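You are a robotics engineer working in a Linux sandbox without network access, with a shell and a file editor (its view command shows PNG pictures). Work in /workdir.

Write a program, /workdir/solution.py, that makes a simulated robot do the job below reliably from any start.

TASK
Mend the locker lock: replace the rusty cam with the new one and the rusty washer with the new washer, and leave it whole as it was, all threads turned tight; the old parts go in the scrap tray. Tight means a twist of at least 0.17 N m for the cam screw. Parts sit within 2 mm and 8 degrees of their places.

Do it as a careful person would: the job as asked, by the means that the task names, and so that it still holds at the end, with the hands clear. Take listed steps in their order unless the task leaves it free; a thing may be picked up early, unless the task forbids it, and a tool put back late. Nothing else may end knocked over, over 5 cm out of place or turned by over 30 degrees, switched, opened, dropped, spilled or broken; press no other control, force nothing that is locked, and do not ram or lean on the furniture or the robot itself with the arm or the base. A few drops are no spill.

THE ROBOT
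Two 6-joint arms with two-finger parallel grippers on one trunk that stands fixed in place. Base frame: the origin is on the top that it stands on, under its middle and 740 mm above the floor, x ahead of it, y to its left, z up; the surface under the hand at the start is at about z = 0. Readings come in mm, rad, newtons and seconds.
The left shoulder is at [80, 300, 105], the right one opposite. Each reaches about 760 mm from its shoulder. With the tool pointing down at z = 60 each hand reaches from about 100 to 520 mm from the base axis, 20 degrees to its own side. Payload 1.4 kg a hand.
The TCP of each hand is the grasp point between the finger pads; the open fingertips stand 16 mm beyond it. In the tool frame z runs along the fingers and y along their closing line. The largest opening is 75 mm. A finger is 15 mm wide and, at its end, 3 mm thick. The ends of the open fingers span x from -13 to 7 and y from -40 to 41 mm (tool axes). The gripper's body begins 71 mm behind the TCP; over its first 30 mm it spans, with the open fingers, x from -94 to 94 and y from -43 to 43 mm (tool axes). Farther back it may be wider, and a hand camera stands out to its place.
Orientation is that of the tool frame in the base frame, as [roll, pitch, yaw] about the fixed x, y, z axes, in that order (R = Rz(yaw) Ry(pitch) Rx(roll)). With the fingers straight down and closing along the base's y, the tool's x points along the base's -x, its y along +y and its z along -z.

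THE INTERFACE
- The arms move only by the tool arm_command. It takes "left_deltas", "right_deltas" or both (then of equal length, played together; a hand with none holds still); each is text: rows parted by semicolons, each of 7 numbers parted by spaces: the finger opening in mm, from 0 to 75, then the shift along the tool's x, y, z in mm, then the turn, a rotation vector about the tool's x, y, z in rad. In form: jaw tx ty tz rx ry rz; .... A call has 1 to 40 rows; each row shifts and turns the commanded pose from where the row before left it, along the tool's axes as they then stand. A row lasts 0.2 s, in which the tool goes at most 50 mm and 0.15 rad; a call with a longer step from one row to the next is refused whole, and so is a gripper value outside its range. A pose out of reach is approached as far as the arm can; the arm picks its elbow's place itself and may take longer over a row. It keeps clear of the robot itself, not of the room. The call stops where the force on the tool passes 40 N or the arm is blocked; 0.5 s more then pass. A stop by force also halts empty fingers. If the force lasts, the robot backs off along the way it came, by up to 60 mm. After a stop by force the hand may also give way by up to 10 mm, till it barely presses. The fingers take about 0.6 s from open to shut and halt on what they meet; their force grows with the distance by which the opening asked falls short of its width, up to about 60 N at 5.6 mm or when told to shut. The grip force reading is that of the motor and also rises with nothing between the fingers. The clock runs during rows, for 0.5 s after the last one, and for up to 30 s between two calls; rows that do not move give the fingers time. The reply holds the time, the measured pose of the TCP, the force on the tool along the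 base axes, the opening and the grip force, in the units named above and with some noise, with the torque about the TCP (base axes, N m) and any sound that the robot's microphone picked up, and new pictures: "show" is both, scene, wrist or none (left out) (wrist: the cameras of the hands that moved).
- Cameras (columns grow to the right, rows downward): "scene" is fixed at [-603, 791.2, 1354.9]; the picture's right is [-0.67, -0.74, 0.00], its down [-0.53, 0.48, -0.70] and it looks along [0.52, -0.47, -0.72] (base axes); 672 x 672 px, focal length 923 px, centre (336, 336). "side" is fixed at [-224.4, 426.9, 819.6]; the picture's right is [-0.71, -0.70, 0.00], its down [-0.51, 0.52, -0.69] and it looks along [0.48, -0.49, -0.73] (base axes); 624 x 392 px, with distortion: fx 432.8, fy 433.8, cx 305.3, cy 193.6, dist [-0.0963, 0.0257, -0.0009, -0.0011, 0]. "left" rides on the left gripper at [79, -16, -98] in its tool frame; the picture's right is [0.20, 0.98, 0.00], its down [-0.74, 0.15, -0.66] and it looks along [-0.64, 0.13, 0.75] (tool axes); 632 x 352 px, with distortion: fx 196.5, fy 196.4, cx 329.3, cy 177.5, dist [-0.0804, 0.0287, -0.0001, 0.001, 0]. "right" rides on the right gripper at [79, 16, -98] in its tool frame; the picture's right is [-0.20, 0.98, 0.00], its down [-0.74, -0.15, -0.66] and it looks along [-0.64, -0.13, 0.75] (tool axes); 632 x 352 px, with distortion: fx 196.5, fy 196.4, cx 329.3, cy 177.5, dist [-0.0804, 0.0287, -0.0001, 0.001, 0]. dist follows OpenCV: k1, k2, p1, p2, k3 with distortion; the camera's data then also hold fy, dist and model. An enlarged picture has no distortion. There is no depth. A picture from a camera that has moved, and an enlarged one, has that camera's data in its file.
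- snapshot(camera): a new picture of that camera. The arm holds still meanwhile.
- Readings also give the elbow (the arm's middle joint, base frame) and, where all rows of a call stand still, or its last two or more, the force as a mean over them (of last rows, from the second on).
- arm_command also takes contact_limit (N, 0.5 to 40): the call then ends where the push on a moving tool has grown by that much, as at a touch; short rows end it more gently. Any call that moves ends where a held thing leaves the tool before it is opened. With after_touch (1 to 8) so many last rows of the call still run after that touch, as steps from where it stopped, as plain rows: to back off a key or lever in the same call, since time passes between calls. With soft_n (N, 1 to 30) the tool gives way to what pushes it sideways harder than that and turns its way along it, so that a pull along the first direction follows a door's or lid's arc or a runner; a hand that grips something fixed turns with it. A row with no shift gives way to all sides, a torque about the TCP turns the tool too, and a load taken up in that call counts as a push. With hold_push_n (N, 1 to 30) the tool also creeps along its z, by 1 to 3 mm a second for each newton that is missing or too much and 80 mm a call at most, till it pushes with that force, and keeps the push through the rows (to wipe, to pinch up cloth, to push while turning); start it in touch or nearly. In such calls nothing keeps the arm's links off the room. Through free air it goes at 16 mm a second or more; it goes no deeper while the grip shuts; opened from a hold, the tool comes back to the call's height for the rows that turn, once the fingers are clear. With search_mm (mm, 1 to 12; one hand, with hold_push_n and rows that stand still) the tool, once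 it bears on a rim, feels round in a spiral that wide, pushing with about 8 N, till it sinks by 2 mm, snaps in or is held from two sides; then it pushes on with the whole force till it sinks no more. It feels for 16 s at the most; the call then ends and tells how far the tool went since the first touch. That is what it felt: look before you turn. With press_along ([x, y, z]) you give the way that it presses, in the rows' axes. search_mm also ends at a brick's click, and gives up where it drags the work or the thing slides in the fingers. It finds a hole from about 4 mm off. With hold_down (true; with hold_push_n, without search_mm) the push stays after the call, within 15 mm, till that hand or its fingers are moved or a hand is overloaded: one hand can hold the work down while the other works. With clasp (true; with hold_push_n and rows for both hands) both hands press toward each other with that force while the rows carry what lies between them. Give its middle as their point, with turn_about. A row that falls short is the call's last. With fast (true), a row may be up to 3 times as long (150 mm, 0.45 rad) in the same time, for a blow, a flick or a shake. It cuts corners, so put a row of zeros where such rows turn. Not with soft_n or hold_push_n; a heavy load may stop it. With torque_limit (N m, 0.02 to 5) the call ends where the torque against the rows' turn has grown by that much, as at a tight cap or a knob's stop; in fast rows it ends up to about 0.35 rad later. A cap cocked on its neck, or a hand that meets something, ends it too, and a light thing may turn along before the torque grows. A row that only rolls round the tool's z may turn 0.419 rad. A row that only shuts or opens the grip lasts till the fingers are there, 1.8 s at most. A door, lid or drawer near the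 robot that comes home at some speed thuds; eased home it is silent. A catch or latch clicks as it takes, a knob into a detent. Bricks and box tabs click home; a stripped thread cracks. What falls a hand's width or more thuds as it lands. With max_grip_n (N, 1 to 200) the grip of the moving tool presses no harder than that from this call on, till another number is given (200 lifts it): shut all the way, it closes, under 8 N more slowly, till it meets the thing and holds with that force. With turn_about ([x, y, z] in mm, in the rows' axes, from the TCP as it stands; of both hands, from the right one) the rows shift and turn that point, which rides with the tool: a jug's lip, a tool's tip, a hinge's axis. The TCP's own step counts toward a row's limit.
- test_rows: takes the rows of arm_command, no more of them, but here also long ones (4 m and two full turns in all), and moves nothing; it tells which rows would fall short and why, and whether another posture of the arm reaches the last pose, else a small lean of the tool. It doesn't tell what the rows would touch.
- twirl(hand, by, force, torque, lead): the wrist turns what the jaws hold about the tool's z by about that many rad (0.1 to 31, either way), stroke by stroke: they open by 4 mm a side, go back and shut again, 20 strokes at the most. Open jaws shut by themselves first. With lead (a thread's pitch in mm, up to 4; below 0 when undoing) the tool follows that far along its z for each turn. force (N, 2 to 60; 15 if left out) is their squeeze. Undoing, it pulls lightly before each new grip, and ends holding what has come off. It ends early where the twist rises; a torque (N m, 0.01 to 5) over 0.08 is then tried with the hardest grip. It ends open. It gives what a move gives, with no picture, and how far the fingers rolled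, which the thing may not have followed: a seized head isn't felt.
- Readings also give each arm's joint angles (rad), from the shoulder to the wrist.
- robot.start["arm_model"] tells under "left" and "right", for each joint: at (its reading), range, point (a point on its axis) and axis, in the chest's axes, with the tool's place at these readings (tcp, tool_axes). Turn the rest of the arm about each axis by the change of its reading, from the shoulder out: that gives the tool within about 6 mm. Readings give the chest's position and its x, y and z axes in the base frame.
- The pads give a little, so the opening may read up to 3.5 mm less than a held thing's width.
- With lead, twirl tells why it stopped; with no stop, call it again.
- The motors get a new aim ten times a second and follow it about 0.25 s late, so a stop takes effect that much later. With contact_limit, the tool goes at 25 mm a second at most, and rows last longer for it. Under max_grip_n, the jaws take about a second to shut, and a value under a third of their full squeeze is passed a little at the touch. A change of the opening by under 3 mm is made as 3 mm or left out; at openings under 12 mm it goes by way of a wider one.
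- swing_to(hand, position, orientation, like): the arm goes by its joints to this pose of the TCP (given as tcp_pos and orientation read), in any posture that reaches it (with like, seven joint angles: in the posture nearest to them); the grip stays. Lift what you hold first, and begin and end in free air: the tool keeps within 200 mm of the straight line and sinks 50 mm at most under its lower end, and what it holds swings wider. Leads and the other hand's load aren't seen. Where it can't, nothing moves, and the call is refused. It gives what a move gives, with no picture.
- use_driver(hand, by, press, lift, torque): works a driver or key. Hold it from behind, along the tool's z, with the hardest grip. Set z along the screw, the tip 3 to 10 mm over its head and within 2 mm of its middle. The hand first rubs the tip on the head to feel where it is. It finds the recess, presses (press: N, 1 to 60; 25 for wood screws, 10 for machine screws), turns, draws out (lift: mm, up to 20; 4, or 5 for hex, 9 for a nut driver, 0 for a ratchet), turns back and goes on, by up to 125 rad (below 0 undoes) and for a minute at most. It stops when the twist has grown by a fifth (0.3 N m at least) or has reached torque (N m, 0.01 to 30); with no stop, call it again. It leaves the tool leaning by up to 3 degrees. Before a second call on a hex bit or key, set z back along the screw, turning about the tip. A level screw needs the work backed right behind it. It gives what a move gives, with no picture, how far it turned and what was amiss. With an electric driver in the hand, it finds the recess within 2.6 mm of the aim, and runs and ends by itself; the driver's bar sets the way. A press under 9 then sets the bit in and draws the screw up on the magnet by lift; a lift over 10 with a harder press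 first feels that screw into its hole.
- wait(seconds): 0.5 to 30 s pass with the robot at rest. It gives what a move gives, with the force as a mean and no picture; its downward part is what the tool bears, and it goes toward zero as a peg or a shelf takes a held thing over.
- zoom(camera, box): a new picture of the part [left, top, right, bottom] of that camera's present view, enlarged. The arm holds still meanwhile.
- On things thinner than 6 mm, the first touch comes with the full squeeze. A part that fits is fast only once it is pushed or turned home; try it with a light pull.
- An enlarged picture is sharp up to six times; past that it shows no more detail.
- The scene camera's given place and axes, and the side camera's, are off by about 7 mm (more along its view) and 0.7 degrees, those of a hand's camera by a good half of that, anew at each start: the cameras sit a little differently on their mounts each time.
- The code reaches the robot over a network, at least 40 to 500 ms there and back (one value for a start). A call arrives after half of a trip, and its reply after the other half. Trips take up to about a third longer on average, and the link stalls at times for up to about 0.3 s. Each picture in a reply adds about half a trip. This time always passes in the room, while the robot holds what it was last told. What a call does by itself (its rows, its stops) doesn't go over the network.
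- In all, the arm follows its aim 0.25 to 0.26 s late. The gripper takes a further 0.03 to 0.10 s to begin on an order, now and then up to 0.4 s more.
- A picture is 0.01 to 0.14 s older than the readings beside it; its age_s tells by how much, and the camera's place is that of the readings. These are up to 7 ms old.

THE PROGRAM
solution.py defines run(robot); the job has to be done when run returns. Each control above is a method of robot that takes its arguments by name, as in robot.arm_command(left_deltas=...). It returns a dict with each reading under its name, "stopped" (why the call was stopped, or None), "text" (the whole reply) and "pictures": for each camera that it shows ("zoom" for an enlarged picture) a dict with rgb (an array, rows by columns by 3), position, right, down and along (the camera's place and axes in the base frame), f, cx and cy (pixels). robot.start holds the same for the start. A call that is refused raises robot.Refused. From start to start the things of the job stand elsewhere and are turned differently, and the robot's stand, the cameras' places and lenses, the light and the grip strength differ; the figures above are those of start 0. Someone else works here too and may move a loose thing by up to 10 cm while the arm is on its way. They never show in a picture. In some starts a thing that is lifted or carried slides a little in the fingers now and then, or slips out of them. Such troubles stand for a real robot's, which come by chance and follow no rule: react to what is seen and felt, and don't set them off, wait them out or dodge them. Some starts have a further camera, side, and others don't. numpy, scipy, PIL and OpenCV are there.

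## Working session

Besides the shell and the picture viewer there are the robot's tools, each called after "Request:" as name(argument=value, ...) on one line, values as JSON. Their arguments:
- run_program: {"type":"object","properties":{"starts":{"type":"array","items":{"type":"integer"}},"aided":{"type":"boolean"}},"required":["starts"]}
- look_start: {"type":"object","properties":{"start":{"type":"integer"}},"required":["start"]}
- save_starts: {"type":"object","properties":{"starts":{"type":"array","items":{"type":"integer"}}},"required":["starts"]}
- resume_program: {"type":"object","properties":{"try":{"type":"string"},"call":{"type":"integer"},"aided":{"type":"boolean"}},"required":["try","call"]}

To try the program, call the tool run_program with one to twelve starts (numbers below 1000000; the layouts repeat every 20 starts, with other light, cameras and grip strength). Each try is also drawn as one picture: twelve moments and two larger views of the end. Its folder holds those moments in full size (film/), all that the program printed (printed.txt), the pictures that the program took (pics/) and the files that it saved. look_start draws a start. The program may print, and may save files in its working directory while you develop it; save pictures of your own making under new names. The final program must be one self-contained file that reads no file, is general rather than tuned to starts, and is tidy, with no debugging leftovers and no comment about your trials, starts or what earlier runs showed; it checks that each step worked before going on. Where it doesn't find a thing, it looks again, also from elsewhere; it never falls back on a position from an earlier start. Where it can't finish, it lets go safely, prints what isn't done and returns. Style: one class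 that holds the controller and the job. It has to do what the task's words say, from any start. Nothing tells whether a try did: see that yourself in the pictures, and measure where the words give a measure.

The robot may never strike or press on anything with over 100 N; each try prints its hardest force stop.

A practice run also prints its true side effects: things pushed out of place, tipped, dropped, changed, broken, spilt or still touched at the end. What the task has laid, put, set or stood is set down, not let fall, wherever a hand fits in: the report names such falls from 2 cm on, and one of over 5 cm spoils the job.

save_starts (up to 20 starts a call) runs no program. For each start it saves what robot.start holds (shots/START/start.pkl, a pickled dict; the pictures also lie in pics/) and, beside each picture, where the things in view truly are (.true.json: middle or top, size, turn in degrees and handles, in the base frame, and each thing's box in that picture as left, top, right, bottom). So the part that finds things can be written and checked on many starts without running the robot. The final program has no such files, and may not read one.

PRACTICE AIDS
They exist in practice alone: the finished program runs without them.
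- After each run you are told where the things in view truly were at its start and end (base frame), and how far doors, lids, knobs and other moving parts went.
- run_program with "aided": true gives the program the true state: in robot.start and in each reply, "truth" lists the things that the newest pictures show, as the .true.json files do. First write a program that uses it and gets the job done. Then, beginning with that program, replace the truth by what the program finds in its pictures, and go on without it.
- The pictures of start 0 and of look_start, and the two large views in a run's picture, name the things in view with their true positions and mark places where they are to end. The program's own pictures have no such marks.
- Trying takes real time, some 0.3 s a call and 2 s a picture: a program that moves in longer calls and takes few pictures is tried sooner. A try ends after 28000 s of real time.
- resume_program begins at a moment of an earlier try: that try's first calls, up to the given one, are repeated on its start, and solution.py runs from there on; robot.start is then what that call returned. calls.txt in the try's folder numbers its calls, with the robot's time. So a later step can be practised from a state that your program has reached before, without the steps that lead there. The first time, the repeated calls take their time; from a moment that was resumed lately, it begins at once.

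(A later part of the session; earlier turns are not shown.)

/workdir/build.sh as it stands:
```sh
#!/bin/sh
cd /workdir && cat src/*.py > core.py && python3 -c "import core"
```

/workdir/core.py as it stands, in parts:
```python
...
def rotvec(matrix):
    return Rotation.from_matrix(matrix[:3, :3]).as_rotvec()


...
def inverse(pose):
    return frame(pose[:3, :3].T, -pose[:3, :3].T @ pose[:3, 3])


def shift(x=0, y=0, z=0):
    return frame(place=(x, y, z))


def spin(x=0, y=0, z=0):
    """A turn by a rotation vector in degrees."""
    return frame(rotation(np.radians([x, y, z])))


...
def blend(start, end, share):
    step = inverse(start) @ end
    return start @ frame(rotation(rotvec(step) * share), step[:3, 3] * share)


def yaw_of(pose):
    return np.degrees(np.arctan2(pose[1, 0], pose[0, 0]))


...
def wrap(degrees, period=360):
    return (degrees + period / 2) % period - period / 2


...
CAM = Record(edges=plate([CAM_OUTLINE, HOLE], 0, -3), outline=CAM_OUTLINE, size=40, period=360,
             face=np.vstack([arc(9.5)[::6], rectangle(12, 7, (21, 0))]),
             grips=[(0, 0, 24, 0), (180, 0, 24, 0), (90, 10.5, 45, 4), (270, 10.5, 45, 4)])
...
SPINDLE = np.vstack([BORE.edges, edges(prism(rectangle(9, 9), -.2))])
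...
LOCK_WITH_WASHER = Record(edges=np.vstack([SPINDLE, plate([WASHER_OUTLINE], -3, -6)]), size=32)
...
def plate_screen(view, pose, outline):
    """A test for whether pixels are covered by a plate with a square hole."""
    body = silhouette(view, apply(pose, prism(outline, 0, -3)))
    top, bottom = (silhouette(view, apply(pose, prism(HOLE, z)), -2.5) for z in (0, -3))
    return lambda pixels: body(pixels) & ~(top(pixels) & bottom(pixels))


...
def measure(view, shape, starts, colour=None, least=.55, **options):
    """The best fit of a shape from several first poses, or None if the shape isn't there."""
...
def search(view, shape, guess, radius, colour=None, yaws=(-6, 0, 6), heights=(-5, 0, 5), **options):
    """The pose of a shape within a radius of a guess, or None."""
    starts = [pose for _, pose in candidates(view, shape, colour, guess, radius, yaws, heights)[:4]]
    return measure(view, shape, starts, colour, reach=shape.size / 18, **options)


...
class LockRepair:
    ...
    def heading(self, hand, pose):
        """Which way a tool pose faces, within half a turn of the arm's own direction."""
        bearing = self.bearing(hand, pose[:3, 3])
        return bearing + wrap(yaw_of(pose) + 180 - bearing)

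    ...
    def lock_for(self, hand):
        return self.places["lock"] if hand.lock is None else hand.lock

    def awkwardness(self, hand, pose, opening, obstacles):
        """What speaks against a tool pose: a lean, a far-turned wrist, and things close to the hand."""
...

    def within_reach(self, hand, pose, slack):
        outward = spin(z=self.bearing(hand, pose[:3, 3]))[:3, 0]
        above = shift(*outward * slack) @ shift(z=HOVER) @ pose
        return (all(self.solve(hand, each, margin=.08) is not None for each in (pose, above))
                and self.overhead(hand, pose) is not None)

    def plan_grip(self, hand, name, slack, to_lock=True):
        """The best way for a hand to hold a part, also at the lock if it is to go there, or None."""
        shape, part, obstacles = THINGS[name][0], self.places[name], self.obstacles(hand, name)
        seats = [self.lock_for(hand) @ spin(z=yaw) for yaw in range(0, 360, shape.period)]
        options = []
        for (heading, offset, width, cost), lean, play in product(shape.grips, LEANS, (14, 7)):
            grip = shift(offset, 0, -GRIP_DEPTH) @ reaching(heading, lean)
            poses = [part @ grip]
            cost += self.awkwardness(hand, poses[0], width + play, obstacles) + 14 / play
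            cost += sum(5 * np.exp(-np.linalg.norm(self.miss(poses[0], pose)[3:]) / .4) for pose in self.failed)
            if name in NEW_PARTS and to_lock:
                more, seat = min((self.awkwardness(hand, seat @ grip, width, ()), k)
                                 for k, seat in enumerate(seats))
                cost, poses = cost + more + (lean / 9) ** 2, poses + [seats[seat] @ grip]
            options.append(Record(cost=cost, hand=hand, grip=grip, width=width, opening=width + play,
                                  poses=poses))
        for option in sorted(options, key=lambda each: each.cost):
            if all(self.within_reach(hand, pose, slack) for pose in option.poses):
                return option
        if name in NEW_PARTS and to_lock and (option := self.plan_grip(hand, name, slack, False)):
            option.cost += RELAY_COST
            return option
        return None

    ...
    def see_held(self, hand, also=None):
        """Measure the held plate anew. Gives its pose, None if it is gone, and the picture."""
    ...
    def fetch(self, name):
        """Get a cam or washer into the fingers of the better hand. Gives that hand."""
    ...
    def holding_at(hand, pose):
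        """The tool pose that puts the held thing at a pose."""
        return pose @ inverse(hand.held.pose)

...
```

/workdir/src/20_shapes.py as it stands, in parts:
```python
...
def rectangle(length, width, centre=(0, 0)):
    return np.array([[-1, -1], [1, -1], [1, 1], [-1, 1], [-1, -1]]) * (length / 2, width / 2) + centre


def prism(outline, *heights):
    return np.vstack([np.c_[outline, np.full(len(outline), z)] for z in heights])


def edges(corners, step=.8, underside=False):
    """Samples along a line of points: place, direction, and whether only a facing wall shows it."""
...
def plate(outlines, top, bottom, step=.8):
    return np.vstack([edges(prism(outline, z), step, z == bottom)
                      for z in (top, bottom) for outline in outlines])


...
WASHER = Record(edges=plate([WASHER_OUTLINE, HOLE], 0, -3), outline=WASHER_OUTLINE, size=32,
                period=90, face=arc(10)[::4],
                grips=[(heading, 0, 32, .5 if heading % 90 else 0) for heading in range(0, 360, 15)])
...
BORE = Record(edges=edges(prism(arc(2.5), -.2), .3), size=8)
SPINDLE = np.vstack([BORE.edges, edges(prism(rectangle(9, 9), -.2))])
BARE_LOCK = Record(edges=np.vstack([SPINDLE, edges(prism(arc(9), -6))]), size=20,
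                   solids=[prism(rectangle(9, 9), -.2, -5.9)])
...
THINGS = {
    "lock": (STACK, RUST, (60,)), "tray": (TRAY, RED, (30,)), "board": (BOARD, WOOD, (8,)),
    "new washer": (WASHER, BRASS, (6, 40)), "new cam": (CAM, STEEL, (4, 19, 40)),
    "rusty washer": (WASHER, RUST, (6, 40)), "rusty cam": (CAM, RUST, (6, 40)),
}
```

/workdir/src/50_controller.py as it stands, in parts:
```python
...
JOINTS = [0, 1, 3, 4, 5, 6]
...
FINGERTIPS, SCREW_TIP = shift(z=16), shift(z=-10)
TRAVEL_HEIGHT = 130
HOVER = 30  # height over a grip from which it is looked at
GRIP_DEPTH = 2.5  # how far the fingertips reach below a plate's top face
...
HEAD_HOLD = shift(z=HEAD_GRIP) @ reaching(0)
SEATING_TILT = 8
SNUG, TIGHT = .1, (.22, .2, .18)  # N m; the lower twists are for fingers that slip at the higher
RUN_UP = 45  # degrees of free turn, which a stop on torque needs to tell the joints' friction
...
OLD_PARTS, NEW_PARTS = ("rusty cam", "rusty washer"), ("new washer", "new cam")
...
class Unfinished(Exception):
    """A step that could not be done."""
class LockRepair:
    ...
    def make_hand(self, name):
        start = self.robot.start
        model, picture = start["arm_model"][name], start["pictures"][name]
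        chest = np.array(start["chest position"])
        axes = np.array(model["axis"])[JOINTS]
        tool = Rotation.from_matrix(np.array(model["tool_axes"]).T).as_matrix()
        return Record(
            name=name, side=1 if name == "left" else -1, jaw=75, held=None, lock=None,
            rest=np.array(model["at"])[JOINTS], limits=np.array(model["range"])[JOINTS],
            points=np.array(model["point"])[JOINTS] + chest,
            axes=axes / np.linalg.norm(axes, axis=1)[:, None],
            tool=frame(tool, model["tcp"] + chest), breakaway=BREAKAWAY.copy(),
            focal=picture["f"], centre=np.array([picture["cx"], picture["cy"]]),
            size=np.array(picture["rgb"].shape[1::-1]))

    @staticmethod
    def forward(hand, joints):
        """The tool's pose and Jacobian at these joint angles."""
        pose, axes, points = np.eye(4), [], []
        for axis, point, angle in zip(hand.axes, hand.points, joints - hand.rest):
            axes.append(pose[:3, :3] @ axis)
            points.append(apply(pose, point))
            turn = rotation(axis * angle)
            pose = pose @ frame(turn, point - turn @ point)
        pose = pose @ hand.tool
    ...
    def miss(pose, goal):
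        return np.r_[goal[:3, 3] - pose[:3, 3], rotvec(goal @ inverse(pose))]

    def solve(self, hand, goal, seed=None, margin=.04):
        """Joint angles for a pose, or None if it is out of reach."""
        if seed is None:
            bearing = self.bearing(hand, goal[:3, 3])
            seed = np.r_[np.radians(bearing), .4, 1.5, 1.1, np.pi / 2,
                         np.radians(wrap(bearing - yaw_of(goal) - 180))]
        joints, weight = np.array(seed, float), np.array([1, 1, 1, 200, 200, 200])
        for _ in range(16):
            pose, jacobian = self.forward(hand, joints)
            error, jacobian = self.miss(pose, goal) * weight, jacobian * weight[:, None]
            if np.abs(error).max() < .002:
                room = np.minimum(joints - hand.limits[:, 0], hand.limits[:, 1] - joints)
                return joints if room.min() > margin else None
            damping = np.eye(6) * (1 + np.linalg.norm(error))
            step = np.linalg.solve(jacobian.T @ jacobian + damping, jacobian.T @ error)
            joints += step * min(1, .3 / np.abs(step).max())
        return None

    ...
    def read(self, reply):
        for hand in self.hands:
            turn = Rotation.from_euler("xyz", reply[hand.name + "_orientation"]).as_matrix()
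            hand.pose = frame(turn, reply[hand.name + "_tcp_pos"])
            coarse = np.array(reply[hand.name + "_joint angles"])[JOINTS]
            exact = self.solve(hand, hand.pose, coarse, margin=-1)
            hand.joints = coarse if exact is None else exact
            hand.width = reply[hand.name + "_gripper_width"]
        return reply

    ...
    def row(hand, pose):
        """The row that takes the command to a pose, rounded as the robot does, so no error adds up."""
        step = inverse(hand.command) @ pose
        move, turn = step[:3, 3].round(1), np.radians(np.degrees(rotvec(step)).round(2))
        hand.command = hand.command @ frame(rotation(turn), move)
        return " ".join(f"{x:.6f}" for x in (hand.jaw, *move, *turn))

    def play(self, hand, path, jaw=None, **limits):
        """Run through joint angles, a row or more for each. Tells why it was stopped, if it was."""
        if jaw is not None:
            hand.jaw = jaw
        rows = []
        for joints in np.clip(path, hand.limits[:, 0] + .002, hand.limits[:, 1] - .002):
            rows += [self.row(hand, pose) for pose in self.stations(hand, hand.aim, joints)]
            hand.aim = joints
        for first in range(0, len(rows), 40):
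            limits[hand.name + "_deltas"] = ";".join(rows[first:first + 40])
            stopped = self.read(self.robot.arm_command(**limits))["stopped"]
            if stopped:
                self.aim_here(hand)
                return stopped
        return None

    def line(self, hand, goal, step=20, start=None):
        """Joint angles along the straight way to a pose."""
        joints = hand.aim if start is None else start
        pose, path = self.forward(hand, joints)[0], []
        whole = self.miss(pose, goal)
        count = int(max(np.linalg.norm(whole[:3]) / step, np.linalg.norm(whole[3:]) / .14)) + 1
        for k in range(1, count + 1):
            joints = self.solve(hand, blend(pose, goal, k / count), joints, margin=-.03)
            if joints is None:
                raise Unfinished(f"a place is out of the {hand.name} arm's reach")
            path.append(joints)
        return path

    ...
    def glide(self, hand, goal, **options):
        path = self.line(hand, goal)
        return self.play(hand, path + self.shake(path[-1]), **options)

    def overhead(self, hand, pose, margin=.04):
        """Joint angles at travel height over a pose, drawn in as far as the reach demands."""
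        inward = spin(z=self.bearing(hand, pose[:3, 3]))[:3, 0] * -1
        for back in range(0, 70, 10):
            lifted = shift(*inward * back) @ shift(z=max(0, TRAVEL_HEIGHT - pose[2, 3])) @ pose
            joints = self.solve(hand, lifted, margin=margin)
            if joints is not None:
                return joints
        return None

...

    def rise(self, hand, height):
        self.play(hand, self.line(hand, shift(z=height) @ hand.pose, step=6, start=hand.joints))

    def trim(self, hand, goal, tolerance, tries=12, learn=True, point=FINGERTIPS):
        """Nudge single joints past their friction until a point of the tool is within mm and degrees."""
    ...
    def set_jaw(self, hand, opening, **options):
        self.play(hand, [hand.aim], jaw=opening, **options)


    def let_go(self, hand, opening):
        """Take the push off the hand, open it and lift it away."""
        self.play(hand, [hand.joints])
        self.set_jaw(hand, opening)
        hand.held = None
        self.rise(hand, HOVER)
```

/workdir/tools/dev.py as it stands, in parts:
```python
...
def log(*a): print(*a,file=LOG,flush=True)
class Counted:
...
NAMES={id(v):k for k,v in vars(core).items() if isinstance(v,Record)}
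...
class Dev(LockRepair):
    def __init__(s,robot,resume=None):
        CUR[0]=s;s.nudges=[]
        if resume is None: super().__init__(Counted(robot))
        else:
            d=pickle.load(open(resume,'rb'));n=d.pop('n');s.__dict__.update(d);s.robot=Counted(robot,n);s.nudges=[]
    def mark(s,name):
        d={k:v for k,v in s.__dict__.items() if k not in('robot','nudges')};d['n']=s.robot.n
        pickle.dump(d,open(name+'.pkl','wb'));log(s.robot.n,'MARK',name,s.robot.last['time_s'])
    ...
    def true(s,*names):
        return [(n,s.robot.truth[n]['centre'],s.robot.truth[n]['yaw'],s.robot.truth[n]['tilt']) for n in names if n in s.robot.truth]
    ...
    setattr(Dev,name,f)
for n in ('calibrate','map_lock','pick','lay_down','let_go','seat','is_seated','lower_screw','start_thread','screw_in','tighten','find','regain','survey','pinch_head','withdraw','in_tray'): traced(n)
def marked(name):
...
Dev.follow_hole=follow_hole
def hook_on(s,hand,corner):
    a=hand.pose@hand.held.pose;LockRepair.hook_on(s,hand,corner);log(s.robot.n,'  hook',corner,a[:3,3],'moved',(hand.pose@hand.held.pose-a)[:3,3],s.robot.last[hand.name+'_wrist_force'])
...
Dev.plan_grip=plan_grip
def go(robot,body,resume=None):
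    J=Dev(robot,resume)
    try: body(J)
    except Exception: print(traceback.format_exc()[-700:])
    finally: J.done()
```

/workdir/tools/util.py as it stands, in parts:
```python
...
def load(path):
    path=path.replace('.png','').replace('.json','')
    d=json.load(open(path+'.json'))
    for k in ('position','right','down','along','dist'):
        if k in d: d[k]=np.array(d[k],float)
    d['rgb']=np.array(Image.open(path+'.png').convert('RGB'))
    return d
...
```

View /workdir/pics/a.png

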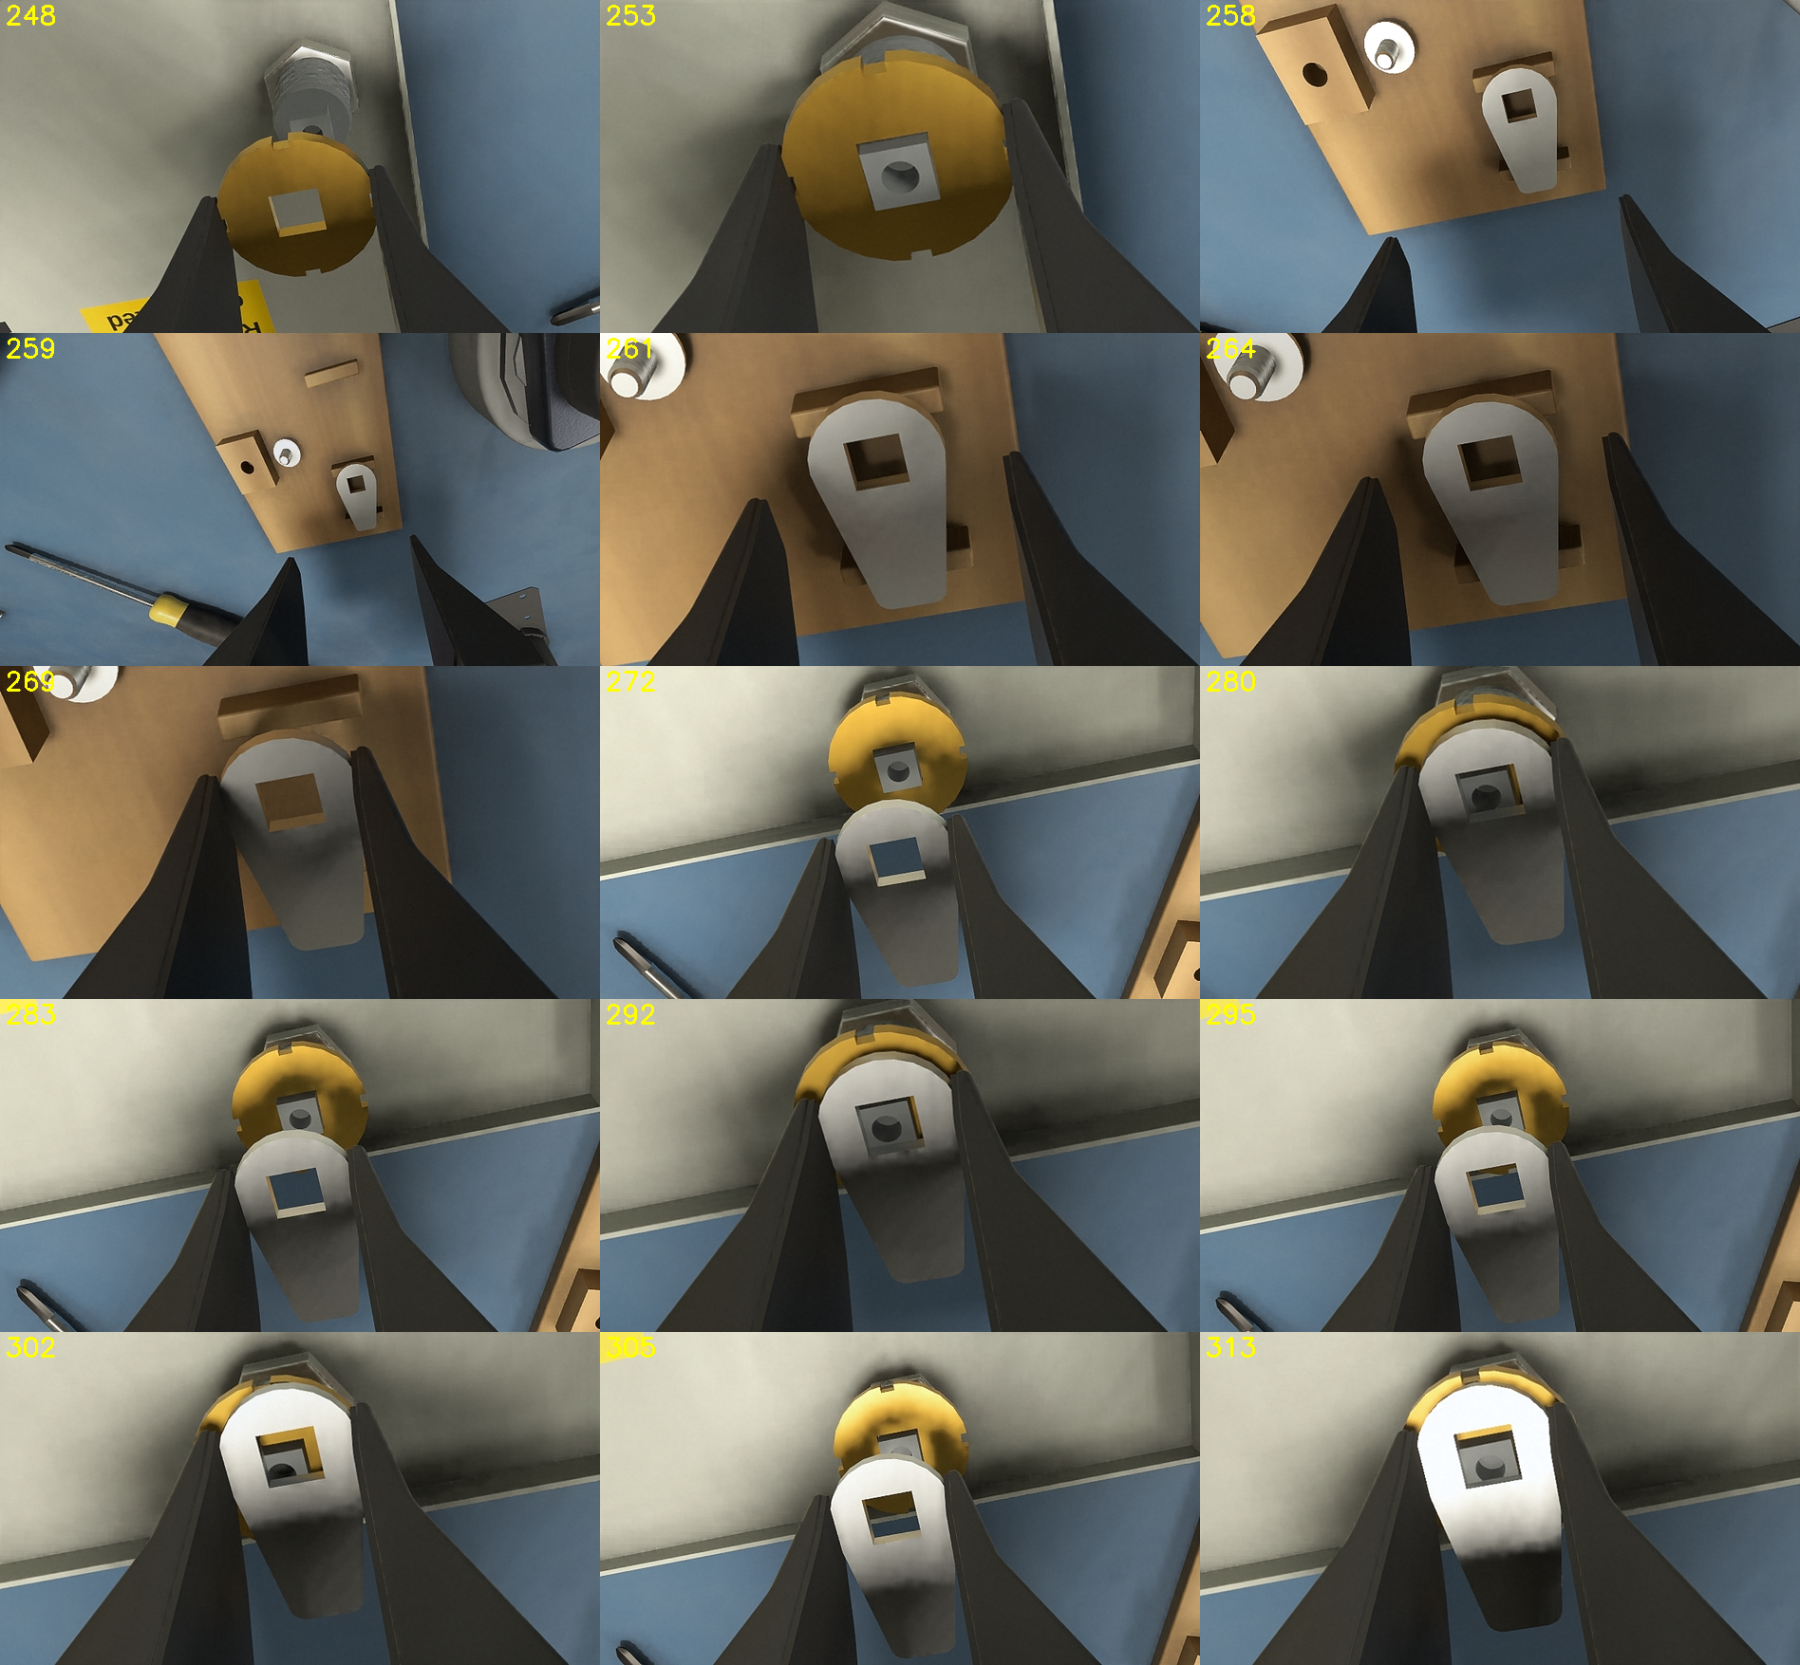

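```bash
cd /workdir && python3 - <<'E'
import re
p='src/50_controller.py';s=open(p).read()
a=s.index('    def solve(self');b=s.index('    @staticmethod\n    def bearing')
s=s[:a]+'''    def approach(self, hand, goal, joints):
        """The joint angles near these that come closest to a pose, and by how many mm they miss it."""
        low, high = hand.limits.T
        weight = np.array([1, 1, 1, 200, 200, 200])
        for _ in range(16):
            pose, jacobian = self.forward(hand, joints)
            error, jacobian = self.miss(pose, goal) * weight, jacobian * weight[:, None]
            if np.abs(error).max() < .002:
                break
            pull = jacobian.T @ error
            jacobian *= np.where(pull < 0, joints > low, joints < high)
            damping = np.eye(6) * (1 + np.linalg.norm(error))
            step = np.linalg.solve(jacobian.T @ jacobian + damping, jacobian.T @ error)
            joints = np.clip(joints + step * .3 / max(.3, np.abs(step).max()), low, high)
        return joints, np.linalg.norm(error)

    def posture(self, hand, goal, margin=.04):
        """Joint angles for a pose, and whether they reach it with a margin to their limits."""
        bearing = self.bearing(hand, goal[:3, 3])
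        seed = np.r_[np.radians(bearing), .4, 1.5, 1.1, np.pi / 2, np.radians(wrap(bearing - yaw_of(goal) - 180))]
        joints, missed = self.approach(hand, goal, seed)
        return joints, missed < .1 and np.abs(joints[:, None] - hand.limits).min() > margin

'''+s[b:]
s=s.replace('''limits=np.array(model["range"])[JOINTS],''','''limits=np.array(model["range"])[JOINTS] + (.002, -.002),''')
s=s.replace('''            exact = self.solve(hand, hand.pose, coarse, margin=-1)
            hand.joints = coarse if exact is None else exact
''','''            hand.joints = self.approach(hand, hand.pose, coarse)[0]
''')
s=s.replace("np.clip(path, hand.limits[:, 0] + .002, hand.limits[:, 1] - .002)","np.clip(path, *hand.limits.T)")
s=s.replace('''            joints = self.solve(hand, blend(pose, goal, k / count), joints, margin=-.03)
            if joints is None:
                raise Unfinished(f"a place is out of the {hand.name} arm's reach")
''','''            joints = self.approach(hand, blend(pose, goal, k / count), joints)[0]
''')
s=s.replace('"""Joint angles along the straight way to a pose."""','"""Joint angles along the straight way to a pose, or as close to it as the arm gets."""')
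a=s.index('    def overhead(self');b=s.index('    def rise(self')
s=s[:a]+'''    def overhead(self, hand, pose):
        """Joint angles at travel height over a pose, drawn in as far as the reach demands."""
        inward = spin(z=self.bearing(hand, pose[:3, 3]))[:3, 0] * -1
        for back in range(0, 70, 10):
            lifted = shift(*inward * back) @ shift(z=max(0, TRAVEL_HEIGHT - pose[2, 3])) @ pose
            joints, reached = self.posture(hand, lifted)
            if reached:
                break
        return joints

    def way_up(self, hand):
        return self.line(hand, self.forward(hand, self.overhead(hand, hand.command))[0])

    def crossing(self, hand, start, end):
        """Joint angles for a swing between two postures, drawn back from the leaflet behind the door."""
        limit = max(FREE_AHEAD, *(self.forward(hand, joints)[0][0, 3] for joints in (start, end)))
        path = []
        for joints in np.linspace(start, end, int(np.abs(end - start).max() / .13) + 2)[1:]:
            pose = self.forward(hand, joints)[0]
            path.append(self.approach(hand, shift(min(0, limit - pose[0, 3])) @ pose, joints)[0])
        return path

    def travel(self, hand, goal, **options):
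        """Go up, across and down to a pose."""
        path = self.way_up(hand)
        path += self.crossing(hand, path[-1], self.overhead(hand, goal))
        self.play(hand, path + self.line(hand, goal, start=path[-1]), **options)

'''+s[b:]
s=s.replace("TRAVEL_HEIGHT = 130\n","TRAVEL_HEIGHT, FREE_AHEAD = 130, 370\n")
s=s.replace("jaw=opening, **options)\n\n\n","jaw=opening, **options)\n\n")
open(p,'w').write(s)

p='src/75_parts.py';s=open(p).read()
a=s.index('    def within_reach');b=s.index('    def plan_grip')
s=s[:a]+'''    def within_reach(self, hand, pose, slack):
        """Whether the arm takes a pose with so many mm to spare, and without meeting its own foot."""
        outward = spin(z=self.bearing(hand, pose[:3, 3]))[:3, 0]
        above = shift(*outward * slack) @ shift(z=HOVER) @ pose
        if not all(self.posture(hand, each, .08)[1] for each in (pose, above)):
            return False
        if np.linalg.norm(pose[:2, 3] - hand.points[0, :2]) > 210:
            return True
        probe = Record(command=hand.command, jaw=hand.jaw)
        way = np.linspace(hand.aim, self.posture(hand, shift(*outward * -6) @ pose)[0], 8)[1:]
        rows = ";".join(self.row(probe, self.forward(hand, joints)[0]) for joints in way)
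        return f"row {len(way)}:" not in self.robot.test_rows(**{hand.name + "_deltas": rows})["text"]

'''+s[b:]
open(p,'w').write(s)

p='src/30_vision.py';s=open(p).read()
s=s.replace("    return measure(view, shape, starts, colour, reach=shape.size / 18, **options)","    return measure(view, shape, [guess] + starts, colour, reach=shape.size / 18, **options)")
open(p,'w').write(s)
E
./build.sh; grep -n "solve(" core.py | grep -v linalg
cat > solution.py <<'E'
import sys; sys.path.insert(0,'/workdir/tools')
from dev import *
SP=Record(edges=SPINDLE,size=12);NAMES[id(SP)]='SP'
def servo(J,h,lock,shape,down,N=16):
    o=[]
    for k in range(N):
        part,view=J.see_held(h)
        if part is None: return False,o
        view.screens.append(plate_screen(view,part,shape.outline))
        z=(inverse(lock)@part)[2,3]
        seen=search(view,SP,lock@shift(z=z-2.8),3.5,yaws=(0,),heights=(0,),least=.45,slack=(3,3,.01,.01,.01,1.5))
        if seen is None: seen=lock@shift(z=z-2.8)
        f=seen@spin(z=J.heading(h,h.pose)-yaw_of(seen));r=inverse(seen)@part
        tz=J.robot.truth[h.held.name]['centre'][2]
        o.append(f"{(inverse(f)@part)[:2,3].round(1)}{z:.1f}");log('   servo',(inverse(f)@part)[:2,3],round(z,2),np.degrees(rotvec(r)).round(1),tz)
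        if tz<60.5: return True,o
        J.trim(h,J.holding_at(h,seen@shift(z=2.8-down)),(.15,.15,.45,2),1,False,h.held.pose)
    return False,o
def body(J):
    for h in J.hands: h.limits=h.limits+(.002,-.002)
    h=J.fetch('new cam');shape=CAM;beneath=LOCK_WITH_WASHER;lock=J.lock_for(h)
    J.travel(h,J.holding_at(h,shift(z=40)@lock));J.mark('above')
    for t in range(8):
        J.glide(h,J.holding_at(h,lock@shift(0,0,35)))
        part,view=J.see_held(h,lock[:3,3]);view.screens.append(plate_screen(view,part,shape.outline))
        seen=search(view,beneath,lock,12,yaws=(0,),heights=(-3,0,3),least=.5,slack=np.array([4,4,2,.7,.7,1.5]))
        if seen is not None: lock=seen
        J.glide(h,J.holding_at(h,lock@shift(z=14)))
        J.trim(h,J.holding_at(h,lock@shift(z=5)),(.6,.6,1,1.2),6,point=h.held.pose)
        J.trim(h,J.holding_at(h,lock@shift(z=2.5)),(.4,.4,.5,2),1,False,point=h.held.pose)
        ok,o=servo(J,h,lock,shape,(.8,1.5)[t%2]);print(ok,len(o),*o[-3:])
        J.rise(h,20)
def run(robot): go(robot,body,'/workdir/runs/042_start8/fit_new_new_washer.pkl')
E
```

```text
(no output)
```

Request:
resume_program(try="042_start8", call=256, aided=true)

```text
start 8: the program ran to its end; ended at 649 s after 112 calls; force stops 0; side effects: rp cam is still touched; picture: runs/044_start8/film.png
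truly, at the start (base frame, mm): new washer middle [238.0, -83.0, 2.0], turned -9.0 degrees; new cam middle [122.0, 30.0, 18.0], turned -108.0 degrees; cam screw middle [250.0, -140.0, 57.0], turned -90.0 degrees; rusty cam middle [250.0, -129.0, 58.0], turned -90.0 degrees; rusty washer middle [250.0, -140.0, 55.0], turned -90.0 degrees; scrap tray top [359.0, 221.0, 4.0], turned -103.0 degrees; red scrap tray middle [359.0, 221.0, 15.0], turned -103.0 degrees; leaflet middle [532.0, -248.0, 133.0], turned -94.0 degrees; cross screwdriver middle [339.0, 24.0, 15.0], turned -69.0 degrees; spares board middle [135.0, -10.0, 10.0], turned -108.0 degrees
truly, at the end (base frame, mm): new washer middle [250.0, -140.0, 56.0], turned -91.0 degrees; new cam middle [249.0, -131.0, 71.0], turned -91.0 degrees; cam screw middle [145.0, -14.0, 16.0], turned 50.0 degrees; rusty cam middle [368.0, 211.0, 6.0], turned -119.0 degrees; rusty washer middle [367.0, 269.0, 6.0], turned -19.0 degrees; scrap tray top [366.0, 238.0, 4.0], turned -103.0 degrees; spares board middle [135.0, -11.0, 10.0], turned -108.0 degrees; red scrap tray middle [366.0, 238.0, 15.0], turned -103.0 degrees; cross screwdriver middle [339.0, 24.0, 15.0], turned -69.0 degrees; leaflet middle [552.0, -262.0, 133.0], turned -98.0 degrees
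True 2 [-0.7  0.2]2.4 [-1.7  0. ]-1.5
True 5 [-1.3 -0.4]2.9 [-1.2 -0.4]2.9 [-0.7  0.5]1.2
True 3 [-1.4  0.2]1.9 [0.3 0.2]1.7 [-0.5  0.3]0.4
True 2 [-0.6  0.2]2.1 [-1.1 -0.1]0.1
True 2 [0.3 0.3]1.9 [-0.5  0.4]0.8
True 2 [-0.8 -0.6]1.7 [-0.6  0.1]0.4
True 6 [0.5 0.5]2.7 [0.2 0.4]2.4 [-0.4  0.3]1.8
True 2 [ 0.5 -0.9]2.8 [-0.1 -0.3]2.0
```

```bash
cd /workdir && grep -v "plan\|fit CAM OK" runs/044_start8/log.txt | sed -n '8,200p' | cut -c1-130 | grep -v "fit LOCK\|trim True" | head -90
```

```text
277   fit SP OK 0.97 0.52 [ 246.45 -143.83   60.6 ] yaw 85.5 [ 1.1 -0.4]
   servo [-0.7  0.2] 2.42 [ 1.3  1.3 -0.1] 61.0
278   trim False 1 [ 0.3  0.8 -0.8] -> [-0.41 -0.34  1.22] [ 1.4 -1.5 -0.1]
279   fit SP OK 0.77 0.52 [ 247.23 -141.46   56.71] yaw 85.5 [ 1.1 -0.4]
   servo [-1.66  0.02] -1.47 [0.7 0.4 0.5] 58.0
287   trim False 1 [-0.1  0.  -1.9] -> [-0.18  0.52 -0.65] [ 1.3 -1.2  0.2]
288   fit SP OK 0.97 0.62 [ 246.44 -144.63   61.09] yaw 85.9 [ 1.  -0.4]
   servo [-1.5  -0.29] 3.05 [ 1.   1.1 -0.5] 61.0
289   trim False 1 [-0.1  1.6 -1.5] -> [ 0.05 -0.33 -1.53] [ 1.  -0.9  0.2]
290   fit SP OK 0.97 0.61 [ 246.19 -143.55   60.95] yaw 85.8 [ 1.  -0.4]
   servo [-1.39 -0.37] 2.89 [ 1.   0.9 -0.1] 61.0
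291   trim False 1 [-0.2  1.5 -1.5] -> [-0.12  0.31 -1.62] [ 0.9 -0.9 -0. ]
292   fit SP OK 0.96 0.61 [ 246.04 -143.2    60.93] yaw 85.8 [ 1.  -0.4]
   servo [-1.28 -0.36] 2.87 [ 0.9  0.9 -0. ] 61.0
293   trim False 1 [-0.2  1.4 -1.5] -> [-0.16  0.59 -1.68] [ 0.9 -0.9 -0. ]
294   fit SP OK 0.96 0.61 [ 245.93 -143.16   60.91] yaw 85.8 [ 1.  -0.4]
   servo [-1.21 -0.36] 2.85 [ 0.9  0.9 -0.1] 61.0
295   trim False 1 [-0.2  1.3 -1.5] -> [ 0.3  -0.46  0.12] [ 1.  -1.2 -0.1]
296   fit SP OK 0.93 0.62 [ 246.3  -142.88   59.26] yaw 85.6 [ 1.  -0.4]
   servo [-0.73  0.49] 1.21 [1.4 0.9 0.3] 60.0
303   trim False 1 [-0.6 -0.1 -2.9] -> [0.44 0.36 0.03] [ 1.  -1.3 -0. ]
304   fit SP OK 0.96 0.52 [ 246.41 -144.08   61.15] yaw 85.8 [ 1.4 -0.1]
   servo [-1.36  0.21] 1.93 [ 1.6  0.8 -0.2] 61.0
305   trim False 1 [ 0.4  1.4 -0.8] -> [ 0.29 -1.03 -0.49] [ 0.6 -1.4 -0.1]
306   fit SP OK 0.98 0.52 [ 246.12 -144.01   60.94] yaw 85.8 [ 1.4 -0.1]
   servo [0.26 0.21] 1.71 [1.4 0.6 0. ] 61.0
307   trim False 1 [ 0.3 -0.2 -0.8] -> [ 0.39 -0.89  0.04] [ 0.8 -1.5 -0.1]
308   fit SP OK 0.95 0.52 [ 246.24 -143.19   59.61] yaw 85.8 [ 1.4 -0.1]
   servo [-0.51  0.3 ] 0.39 [0.8 0.7 0.5] 60.0
315   trim False 1 [ 0.4 -0.2 -2.1] -> [-0.35 -0.86  0.14] [ 1.2 -1.1  0. ]
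316   fit SP OK 0.97 0.52 [ 246.57 -144.25   61.13] yaw 85.7 [1.4 0.1]
   servo [-0.6  0.2] 2.14 [ 1.5  1.  -0.3] 61.0
317   trim False 1 [ 0.3  0.6 -1.5] -> [-0.07 -1.03  0.74] [ 1.  -1.8  0. ]
318   fit SP OK 0.90 0.52 [ 246.58 -142.9    59.07] yaw 85.7 [1.4 0.1]
   servo [-1.13 -0.07] 0.09 [ 1.8  1.1 -0. ] 59.0
328   trim False 1 [ 0.1 -0.5 -2.7] -> [ 0.17 -0.77  0.28] [ 1.  -1.2  0. ]
329   fit SP OK 0.97 0.49 [ 246.33 -144.23   61.22] yaw 86.1 [1.6 0.2]
   servo [0.26 0.29] 1.88 [0.9 1.  0. ] 61.0
330   trim False 1 [ 0.3 -0.2 -0.8] -> [ 0.34 -0.73  0.1 ] [ 1.2 -1.1 -0. ]
331   fit SP OK 0.95 0.52 [ 246.47 -143.97   60.14] yaw 86.0 [1.6 0.2]
   servo [-0.46  0.37] 0.8 [1.  1.  0.2] 60.0
338   trim False 1 [ 0.1 -0.2 -3.3] -> [-0.55 -0.66  0.2 ] [ 1.1 -1.1 -0.2]
339   fit SP OK 0.96 0.62 [ 246.56 -143.84   60.26] yaw 85.8 [1.3 0.1]
   servo [-0.78 -0.6 ] 1.72 [0.8 0.8 0.1] 61.0
340   trim False 1 [-0.5  0.9 -1.5] -> [-0.07 -0.66 -0.6 ] [ 0.7 -1.1  0.3]
341   fit SP OK 0.91 0.52 [ 246.73 -143.26   58.91] yaw 85.6 [1.3 0.1]
   servo [-0.56  0.15] 0.37 [ 1.1  0.4 -0.1] 60.0
347   trim False 1 [-0.1 -0.2 -3.3] -> [-0.12 -0.24 -0.77] [ 1.3 -1.3 -0.1]
348   fit SP OK 0.97 0.61 [ 246.03 -144.08   61.46] yaw 85.9 [1.2 0.1]
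   servo [-0.51 -0.56] 2.88 [ 1.   1.2 -0.1] 61.0
349   trim False 1 [-0.5  0.6 -0.8] -> [ 0.45 -1.03 -0.58] [ 1.1 -1.2 -0.1]
350   fit SP OK 0.98 0.59 [ 246.6  -144.48   61.21] yaw 85.9 [1.2 0.1]
   servo [0.88 0.93] 2.65 [ 1.3  1.1 -0.1] 61.0
351   trim False 1 [ 0.9 -0.9 -0.8] -> [ 0.81 -1.13 -0.76] [ 1.1 -1.3 -0.1]
352   fit SP OK 0.97 0.61 [ 246.4  -144.42   61.08] yaw 86.1 [1.2 0.1]
   servo [0.62 0.68] 2.51 [1.2 0.9 0. ] 61.0
353   trim False 1 [ 0.7 -0.6 -0.8] -> [ 0.04 -1.02 -0.63] [ 1.  -1.2 -0.1]
354   fit SP OK 0.98 0.61 [ 246.68 -144.66   61.27] yaw 85.9 [1.2 0.1]
   servo [0.54 0.52] 2.7 [1.2 1.1 0.2] 61.0
355   trim False 1 [ 0.5 -0.5 -0.8] -> [ 0.48 -1.11 -0.34] [ 1.2 -1.3 -0.4]
356   fit SP OK 0.97 0.57 [ 246.49 -144.54   60.94] yaw 85.9 [1.2 0.1]
   servo [0.22 0.44] 2.37 [1.  1.3 0.4] 61.0
357   trim False 1 [ 0.5 -0.2 -0.8] -> [ 0.41 -0.82  0.09] [ 1.4 -1.2 -0.6]
358   fit SP OK 0.96 0.52 [ 246.65 -143.9    60.39] yaw 85.6 [1.2 0.1]
   servo [-0.42  0.31] 1.83 [1.1 1.4 1. ] 60.0
364   trim False 1 [ 0.3  0.1 -2.7] -> [-0.8  -0.8  -0.35] [ 1.2 -1.3  0. ]
365   fit SP OK 0.98 0.61 [ 246.52 -144.92   61.26] yaw 85.9 [1.1 0.1]
   servo [ 0.46 -0.88] 2.77 [ 1.   1.  -0.3] 61.0
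366   trim False 1 [-0.9 -0.3 -1.5] -> [-0.09 -1.01 -0.87] [ 1.2 -1.2  0.9]
367   fit SP OK 0.96 0.61 [ 246.31 -144.48   60.47] yaw 85.6 [1.1 0.1]
   servo [-0.13 -0.3 ] 1.98 [ 1.1  1.2 -0.5] 60.0
```

```bash
cd /workdir && cat > src/78_seat.py <<'E'
    # -- seating a plate

    @staticmethod
    def holding_at(hand, pose):
        """The tool pose that puts the held thing at a pose."""
        return pose @ inverse(hand.held.pose)

    def plan_seating(self, hand, shape):
        """The best of the poses in which the held plate fits the spindle, or None."""
        seats = [self.lock_for(hand) @ spin(z=yaw) for yaw in range(0, 360, shape.period)]
        seats = [seat for seat in seats if self.within_reach(hand, self.holding_at(hand, seat), 0)]
        return min(seats, key=lambda seat: self.awkwardness(hand, self.holding_at(hand, seat), 30, ()), default=None)

    def see_beneath(self, hand, also=None):
        """Measure the held plate. Gives its pose or None, and the picture of what shows past it."""
        part, view = self.see_held(hand, also)
        if part is not None:
            view.screens.append(plate_screen(view, part, THINGS[hand.held.name][0].outline))
        return part, view

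    def steer_on(self, hand, lock):
        """Nudge the held plate about on the spindle's end, which shows in its hole, until it sinks."""
        before = np.inf
        for _ in range(14):
            part, view = self.see_beneath(hand)
            if part is None or (height := (inverse(lock) @ part)[2, 3]) < .7:
                return
            end = lock @ shift(z=height - ON_SPINDLE)
            seen = search(view, SPINDLE, end, 4, yaws=(0,), heights=(0,), least=.5,
                          slack=(3, 3, .01, .01, .01, 1.5))
            end = end if seen is None else seen
            aside = np.linalg.norm((inverse(end) @ part)[:2, 3])
            stuck = height < 3.5 and max(.7, .75 * before) < aside
            before = np.inf if stuck else aside
            goal = self.holding_at(hand, end @ shift(z=ON_SPINDLE + (.4 if stuck else -1.1)))
            self.trim(hand, goal, (.15, .15, .45, 2), 1, False, hand.held.pose)

    def is_seated(self, hand, lock, depth):
        """Whether the held plate has sunk onto the spindle, by the arm's reading and by sight."""
        part, view = self.see_held(hand)
        if part is None or (inverse(lock) @ part)[2, 3] > .6 - depth / 2:
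            return False
        spindle = part @ shift(z=depth)
        bore = search(view, BORE, spindle, 2, yaws=(0,), heights=(0,), least=.5, slack=(2, 2, *[.01] * 4))
        return bore is not None and np.linalg.norm((inverse(spindle) @ bore)[:2, 3]) < .9

    def seat(self, hand):
        """Put the held plate on the spindle. Tells whether it lies there."""
        shape = THINGS[hand.held.name][0]
        beneath, depth = (BARE_LOCK, 3) if shape is WASHER else (LOCK_WITH_WASHER, 0)
        lock, radius = self.plan_seating(hand, shape), 30 if hand.lock is None else 12
        if lock is None:
            return False
        self.travel(hand, self.holding_at(hand, shift(z=40) @ lock))
        for _ in range(6):
            clear = 22 * (shape is CAM and hand.held.pose[0, 0] > .5)
            self.glide(hand, self.holding_at(hand, lock @ shift(0, clear, 38)))
            part, view = self.see_beneath(hand, lock[:3, 3])
            if part is None:
                return False
            seen = search(view, beneath, lock, radius, yaws=(0,), heights=np.linspace(-radius, radius, 3) / 4,
                          least=.5, slack=np.array([4, 4, 2, .7, .7, 1.5]) * radius / 12)
            if seen is None:
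                continue
            lock = seen
            self.glide(hand, self.holding_at(hand, lock @ shift(z=14)))
            for height, tolerance, tries in ((5, (.6, .6, 1, 1.2), 6), (2.5, (.4, .4, .5, 2), 1)):
                goal = self.holding_at(hand, lock @ shift(z=height))
                self.trim(hand, goal, tolerance, tries, tries > 1, hand.held.pose)
            self.steer_on(hand, lock)
            self.play(hand, self.line(hand, shift(z=-13 - depth) @ hand.pose, step=3, start=hand.joints))
            if self.is_seated(hand, lock, depth):
                self.let_go(hand, hand.held.width + 12)
                return True
            self.rise(hand, 20)
        return False
E
python3 - <<'E'
p='/workdir/src/20_shapes.py';s=open(p).read()
s=s.replace("SPINDLE = np.vstack([BORE.edges, edges(prism(rectangle(9, 9), -.2))])","SPINDLE = Record(edges=np.vstack([BORE.edges, edges(prism(rectangle(9, 9), -.2))]), size=12)")
s=s.replace("np.vstack([SPINDLE, ","np.vstack([SPINDLE.edges, ")
open(p,'w').write(s)
p='/workdir/src/50_controller.py';s=open(p).read()
s=s.replace("SEATING_TILT = 8\n","ON_SPINDLE = 2.8  # height of a plate that lies on the spindle's end\n")
open(p,'w').write(s)
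p='/workdir/tools/dev.py';s=open(p).read()
a=s.index('def hook_on');b=s.index('_pg=')
s=s[:a]+'''def steer_on(s,hand,lock):
    n=s.robot.n;s.steer=[];s._lock=lock;LockRepair.steer_on(s,hand,lock);s._lock=None
    log(s.robot.n,'  steer',(s.robot.n-n+1)//2,' '.join(s.steer),'z',round((inverse(lock)@hand.pose@hand.held.pose)[2,3],1),s.true(hand.held.name))
Dev.steer_on=steer_on
_search=core.search
def search(view,shape,guess,*a,**k):
    r=_search(view,shape,guess,*a,**k);J=CUR[0]
    if shape is SPINDLE and getattr(J,'_lock',None) is not None:
        h=[h for h in J.hands if h.held and h.held.name!='screw'][0];p=h.pose@h.held.pose
        J.steer.append('none' if r is None else '%.1f,%.1f,%.1f'%(*(inverse(r@spin(z=J.heading(h,h.pose)-yaw_of(r)))@p)[:2,3],(inverse(J._lock)@p)[2,3]))
    return r
core.search=search
def is_seated(s,hand,lock,depth):
    r=LockRepair.is_seated(s,hand,lock,depth);p=inverse(lock)@hand.pose@hand.held.pose
    log(s.robot.n,'is_seated',r,p[:3,3].round(1),np.degrees(rotvec(p)).round(1),s.true(hand.held.name),s.robot.last[hand.name+'_wrist_force'],'t',s.robot.last['time_s']);return r
Dev.is_seated=is_seated
'''+s[b:]
s=s.replace("'seat','is_seated',","'seat',")
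s=s.replace("s.robot=Counted(robot,n);s.nudges=[]","s.robot=Counted(robot,n);s.nudges=[]\n            for h in s.hands: h.limits=np.array(pickle.load(open('/workdir/shots/0/start.pkl','rb'))['arm_model'][h.name]['range'])[JOINTS]+(.002,-.002)")
s=s.replace("def go(robot","""class Unf(core.Unfinished):
    def __init__(s,*a): super().__init__(*a);log('UNFINISHED',*a,[f.name for f in traceback.extract_stack()[-7:-1]])
_U=core.Unfinished
_U.__init__=lambda s,*a:(Exception.__init__(s,*a),log('UNFINISHED',*a,[f.name for f in traceback.extract_stack()[-8:-1]]))[0]
def go(robot""")
a=s.index('class Unf(');b=s.index('_U=core');s=s[:a]+s[b:]
open(p,'w').write(s)
E
./build.sh; grep MARK runs/042_start17/log.txt; grep "plan\|pick\|seat" runs/042_start17/log.txt | tail -22
cat > solution.py <<'E'
import sys; sys.path.insert(0,'/workdir/tools')
from dev import *
def body(J):
    for name in NEW_PARTS:
        h=J.fetch(name);real=J.let_go
        for t in range(6):
            J.let_go=(lambda h,o:(J.play(h,[h.joints]),J.rise(h,30))) if t<5 else real
            J.seat(h)
def run(robot): go(robot,body,'/workdir/runs/042_start17/scrap_rusty_washer.pkl')
E
```

```text
38 MARK get_ready 61.9
145 MARK unscrew 334.8
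176 MARK scrap_rusty_cam 395.3
237 MARK scrap_rusty_washer 504.2
286 MARK fit_new_new_washer 611.0
326 MARK fit_new_new_cam 697.6
349 MARK start_thread 745.6
193 pick ['left', 'rusty washer'] -> False w 46.5 9.0 t 429.4
195   plan left rusty washer (15,) cost 5.4 h180 l0 open 46
195   plan right rusty washer (15,) cost 3.2 h0 l5 open 46
195   plan left rusty washer (15,) cost 5.4 h180 l0 open 46
197   plan left rusty washer (5,) cost 5.8 h180 l5 open 46
227 pick ['left', 'rusty washer'] -> True w 30.5 9.0 t 482.9
237   plan left new washer (15,) cost 15.1 h300 l5 open 46
237   plan right new washer (15,) cost 22.8 h330 l15 open 46
237   plan left new washer (15,) cost 15.1 h300 l5 open 46
240   plan left new washer (5,) cost 13.7 h300 l5 open 46
260 pick ['left', 'new washer'] -> True w 30.5 9.0 t 546.6
272 is_seated ['left', '.', 3] -> False w 30.5 9.0 t 578.2
283 is_seated ['left', '.', 3] -> True w 30.5 9.0 t 605.5
286 seat ['left'] -> True w 44.5 9.0 t 611.0
286   plan left new cam (15,) cost 12.0 h270 l0 open 59
286   plan right new cam (15,) cost 14.1 h0 l15 open 38
286   plan left new cam (15,) cost 12.0 h270 l0 open 59
289   plan left new cam (5,) cost 11.5 h270 l0 open 59
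304 pick ['left', 'new cam'] -> True w 43.5 9.0 t 639.7
314 is_seated ['left', '.', 0] -> False w 43.5 9.0 t 668.0
323 is_seated ['left', '.', 0] -> True w 43.5 9.0 t 692.8
326 seat ['left'] -> True w 57.5 9.0 t 697.6
```

Request:
resume_program(try="042_start17", call=237, aided=true)

```text
start 17: the program ran to its end; ended at 1122 s after 440 calls; force stops 0; side effects: rp screw is still touched; picture: runs/045_start17/film.png
truly, at the start (base frame, mm): new washer middle [289.0, 125.0, 10.0], turned -119.0 degrees; new cam middle [230.0, 170.0, 18.0], turned -124.0 degrees; cam screw middle [300.0, -40.0, 57.0], turned -90.0 degrees; rusty cam middle [300.0, -29.0, 58.0], turned -90.0 degrees; rusty washer middle [300.0, -40.0, 55.0], turned -90.0 degrees; scrap tray top [410.0, 313.0, 4.0], turned -110.0 degrees; red scrap tray middle [410.0, 313.0, 15.0], turned -110.0 degrees; cross screwdriver middle [370.0, 115.0, 15.0], turned -89.0 degrees; leaflet middle [554.0, -127.0, 133.0], turned -86.0 degrees; spares board middle [232.0, 127.0, 10.0], turned -124.0 degrees
truly, at the end (base frame, mm): new washer middle [300.0, -40.0, 56.0], turned -180.0 degrees; new cam middle [300.0, -30.0, 59.0], turned -91.0 degrees; cam screw middle [360.0, -399.0, 111.0], turned -84.0 degrees; rusty cam middle [412.0, 343.0, 6.0], turned 6.0 degrees; rusty washer middle [410.0, 297.0, 6.0], turned 3.0 degrees; scrap tray top [411.0, 315.0, 4.0], turned -109.0 degrees; cross screwdriver middle [370.0, 115.0, 15.0], turned -89.0 degrees; spares board middle [232.0, 127.0, 10.0], turned -124.0 degrees; leaflet middle [554.0, -127.0, 133.0], turned -86.0 degrees; red scrap tray middle [411.0, 315.0, 15.0], turned -109.0 degrees
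```

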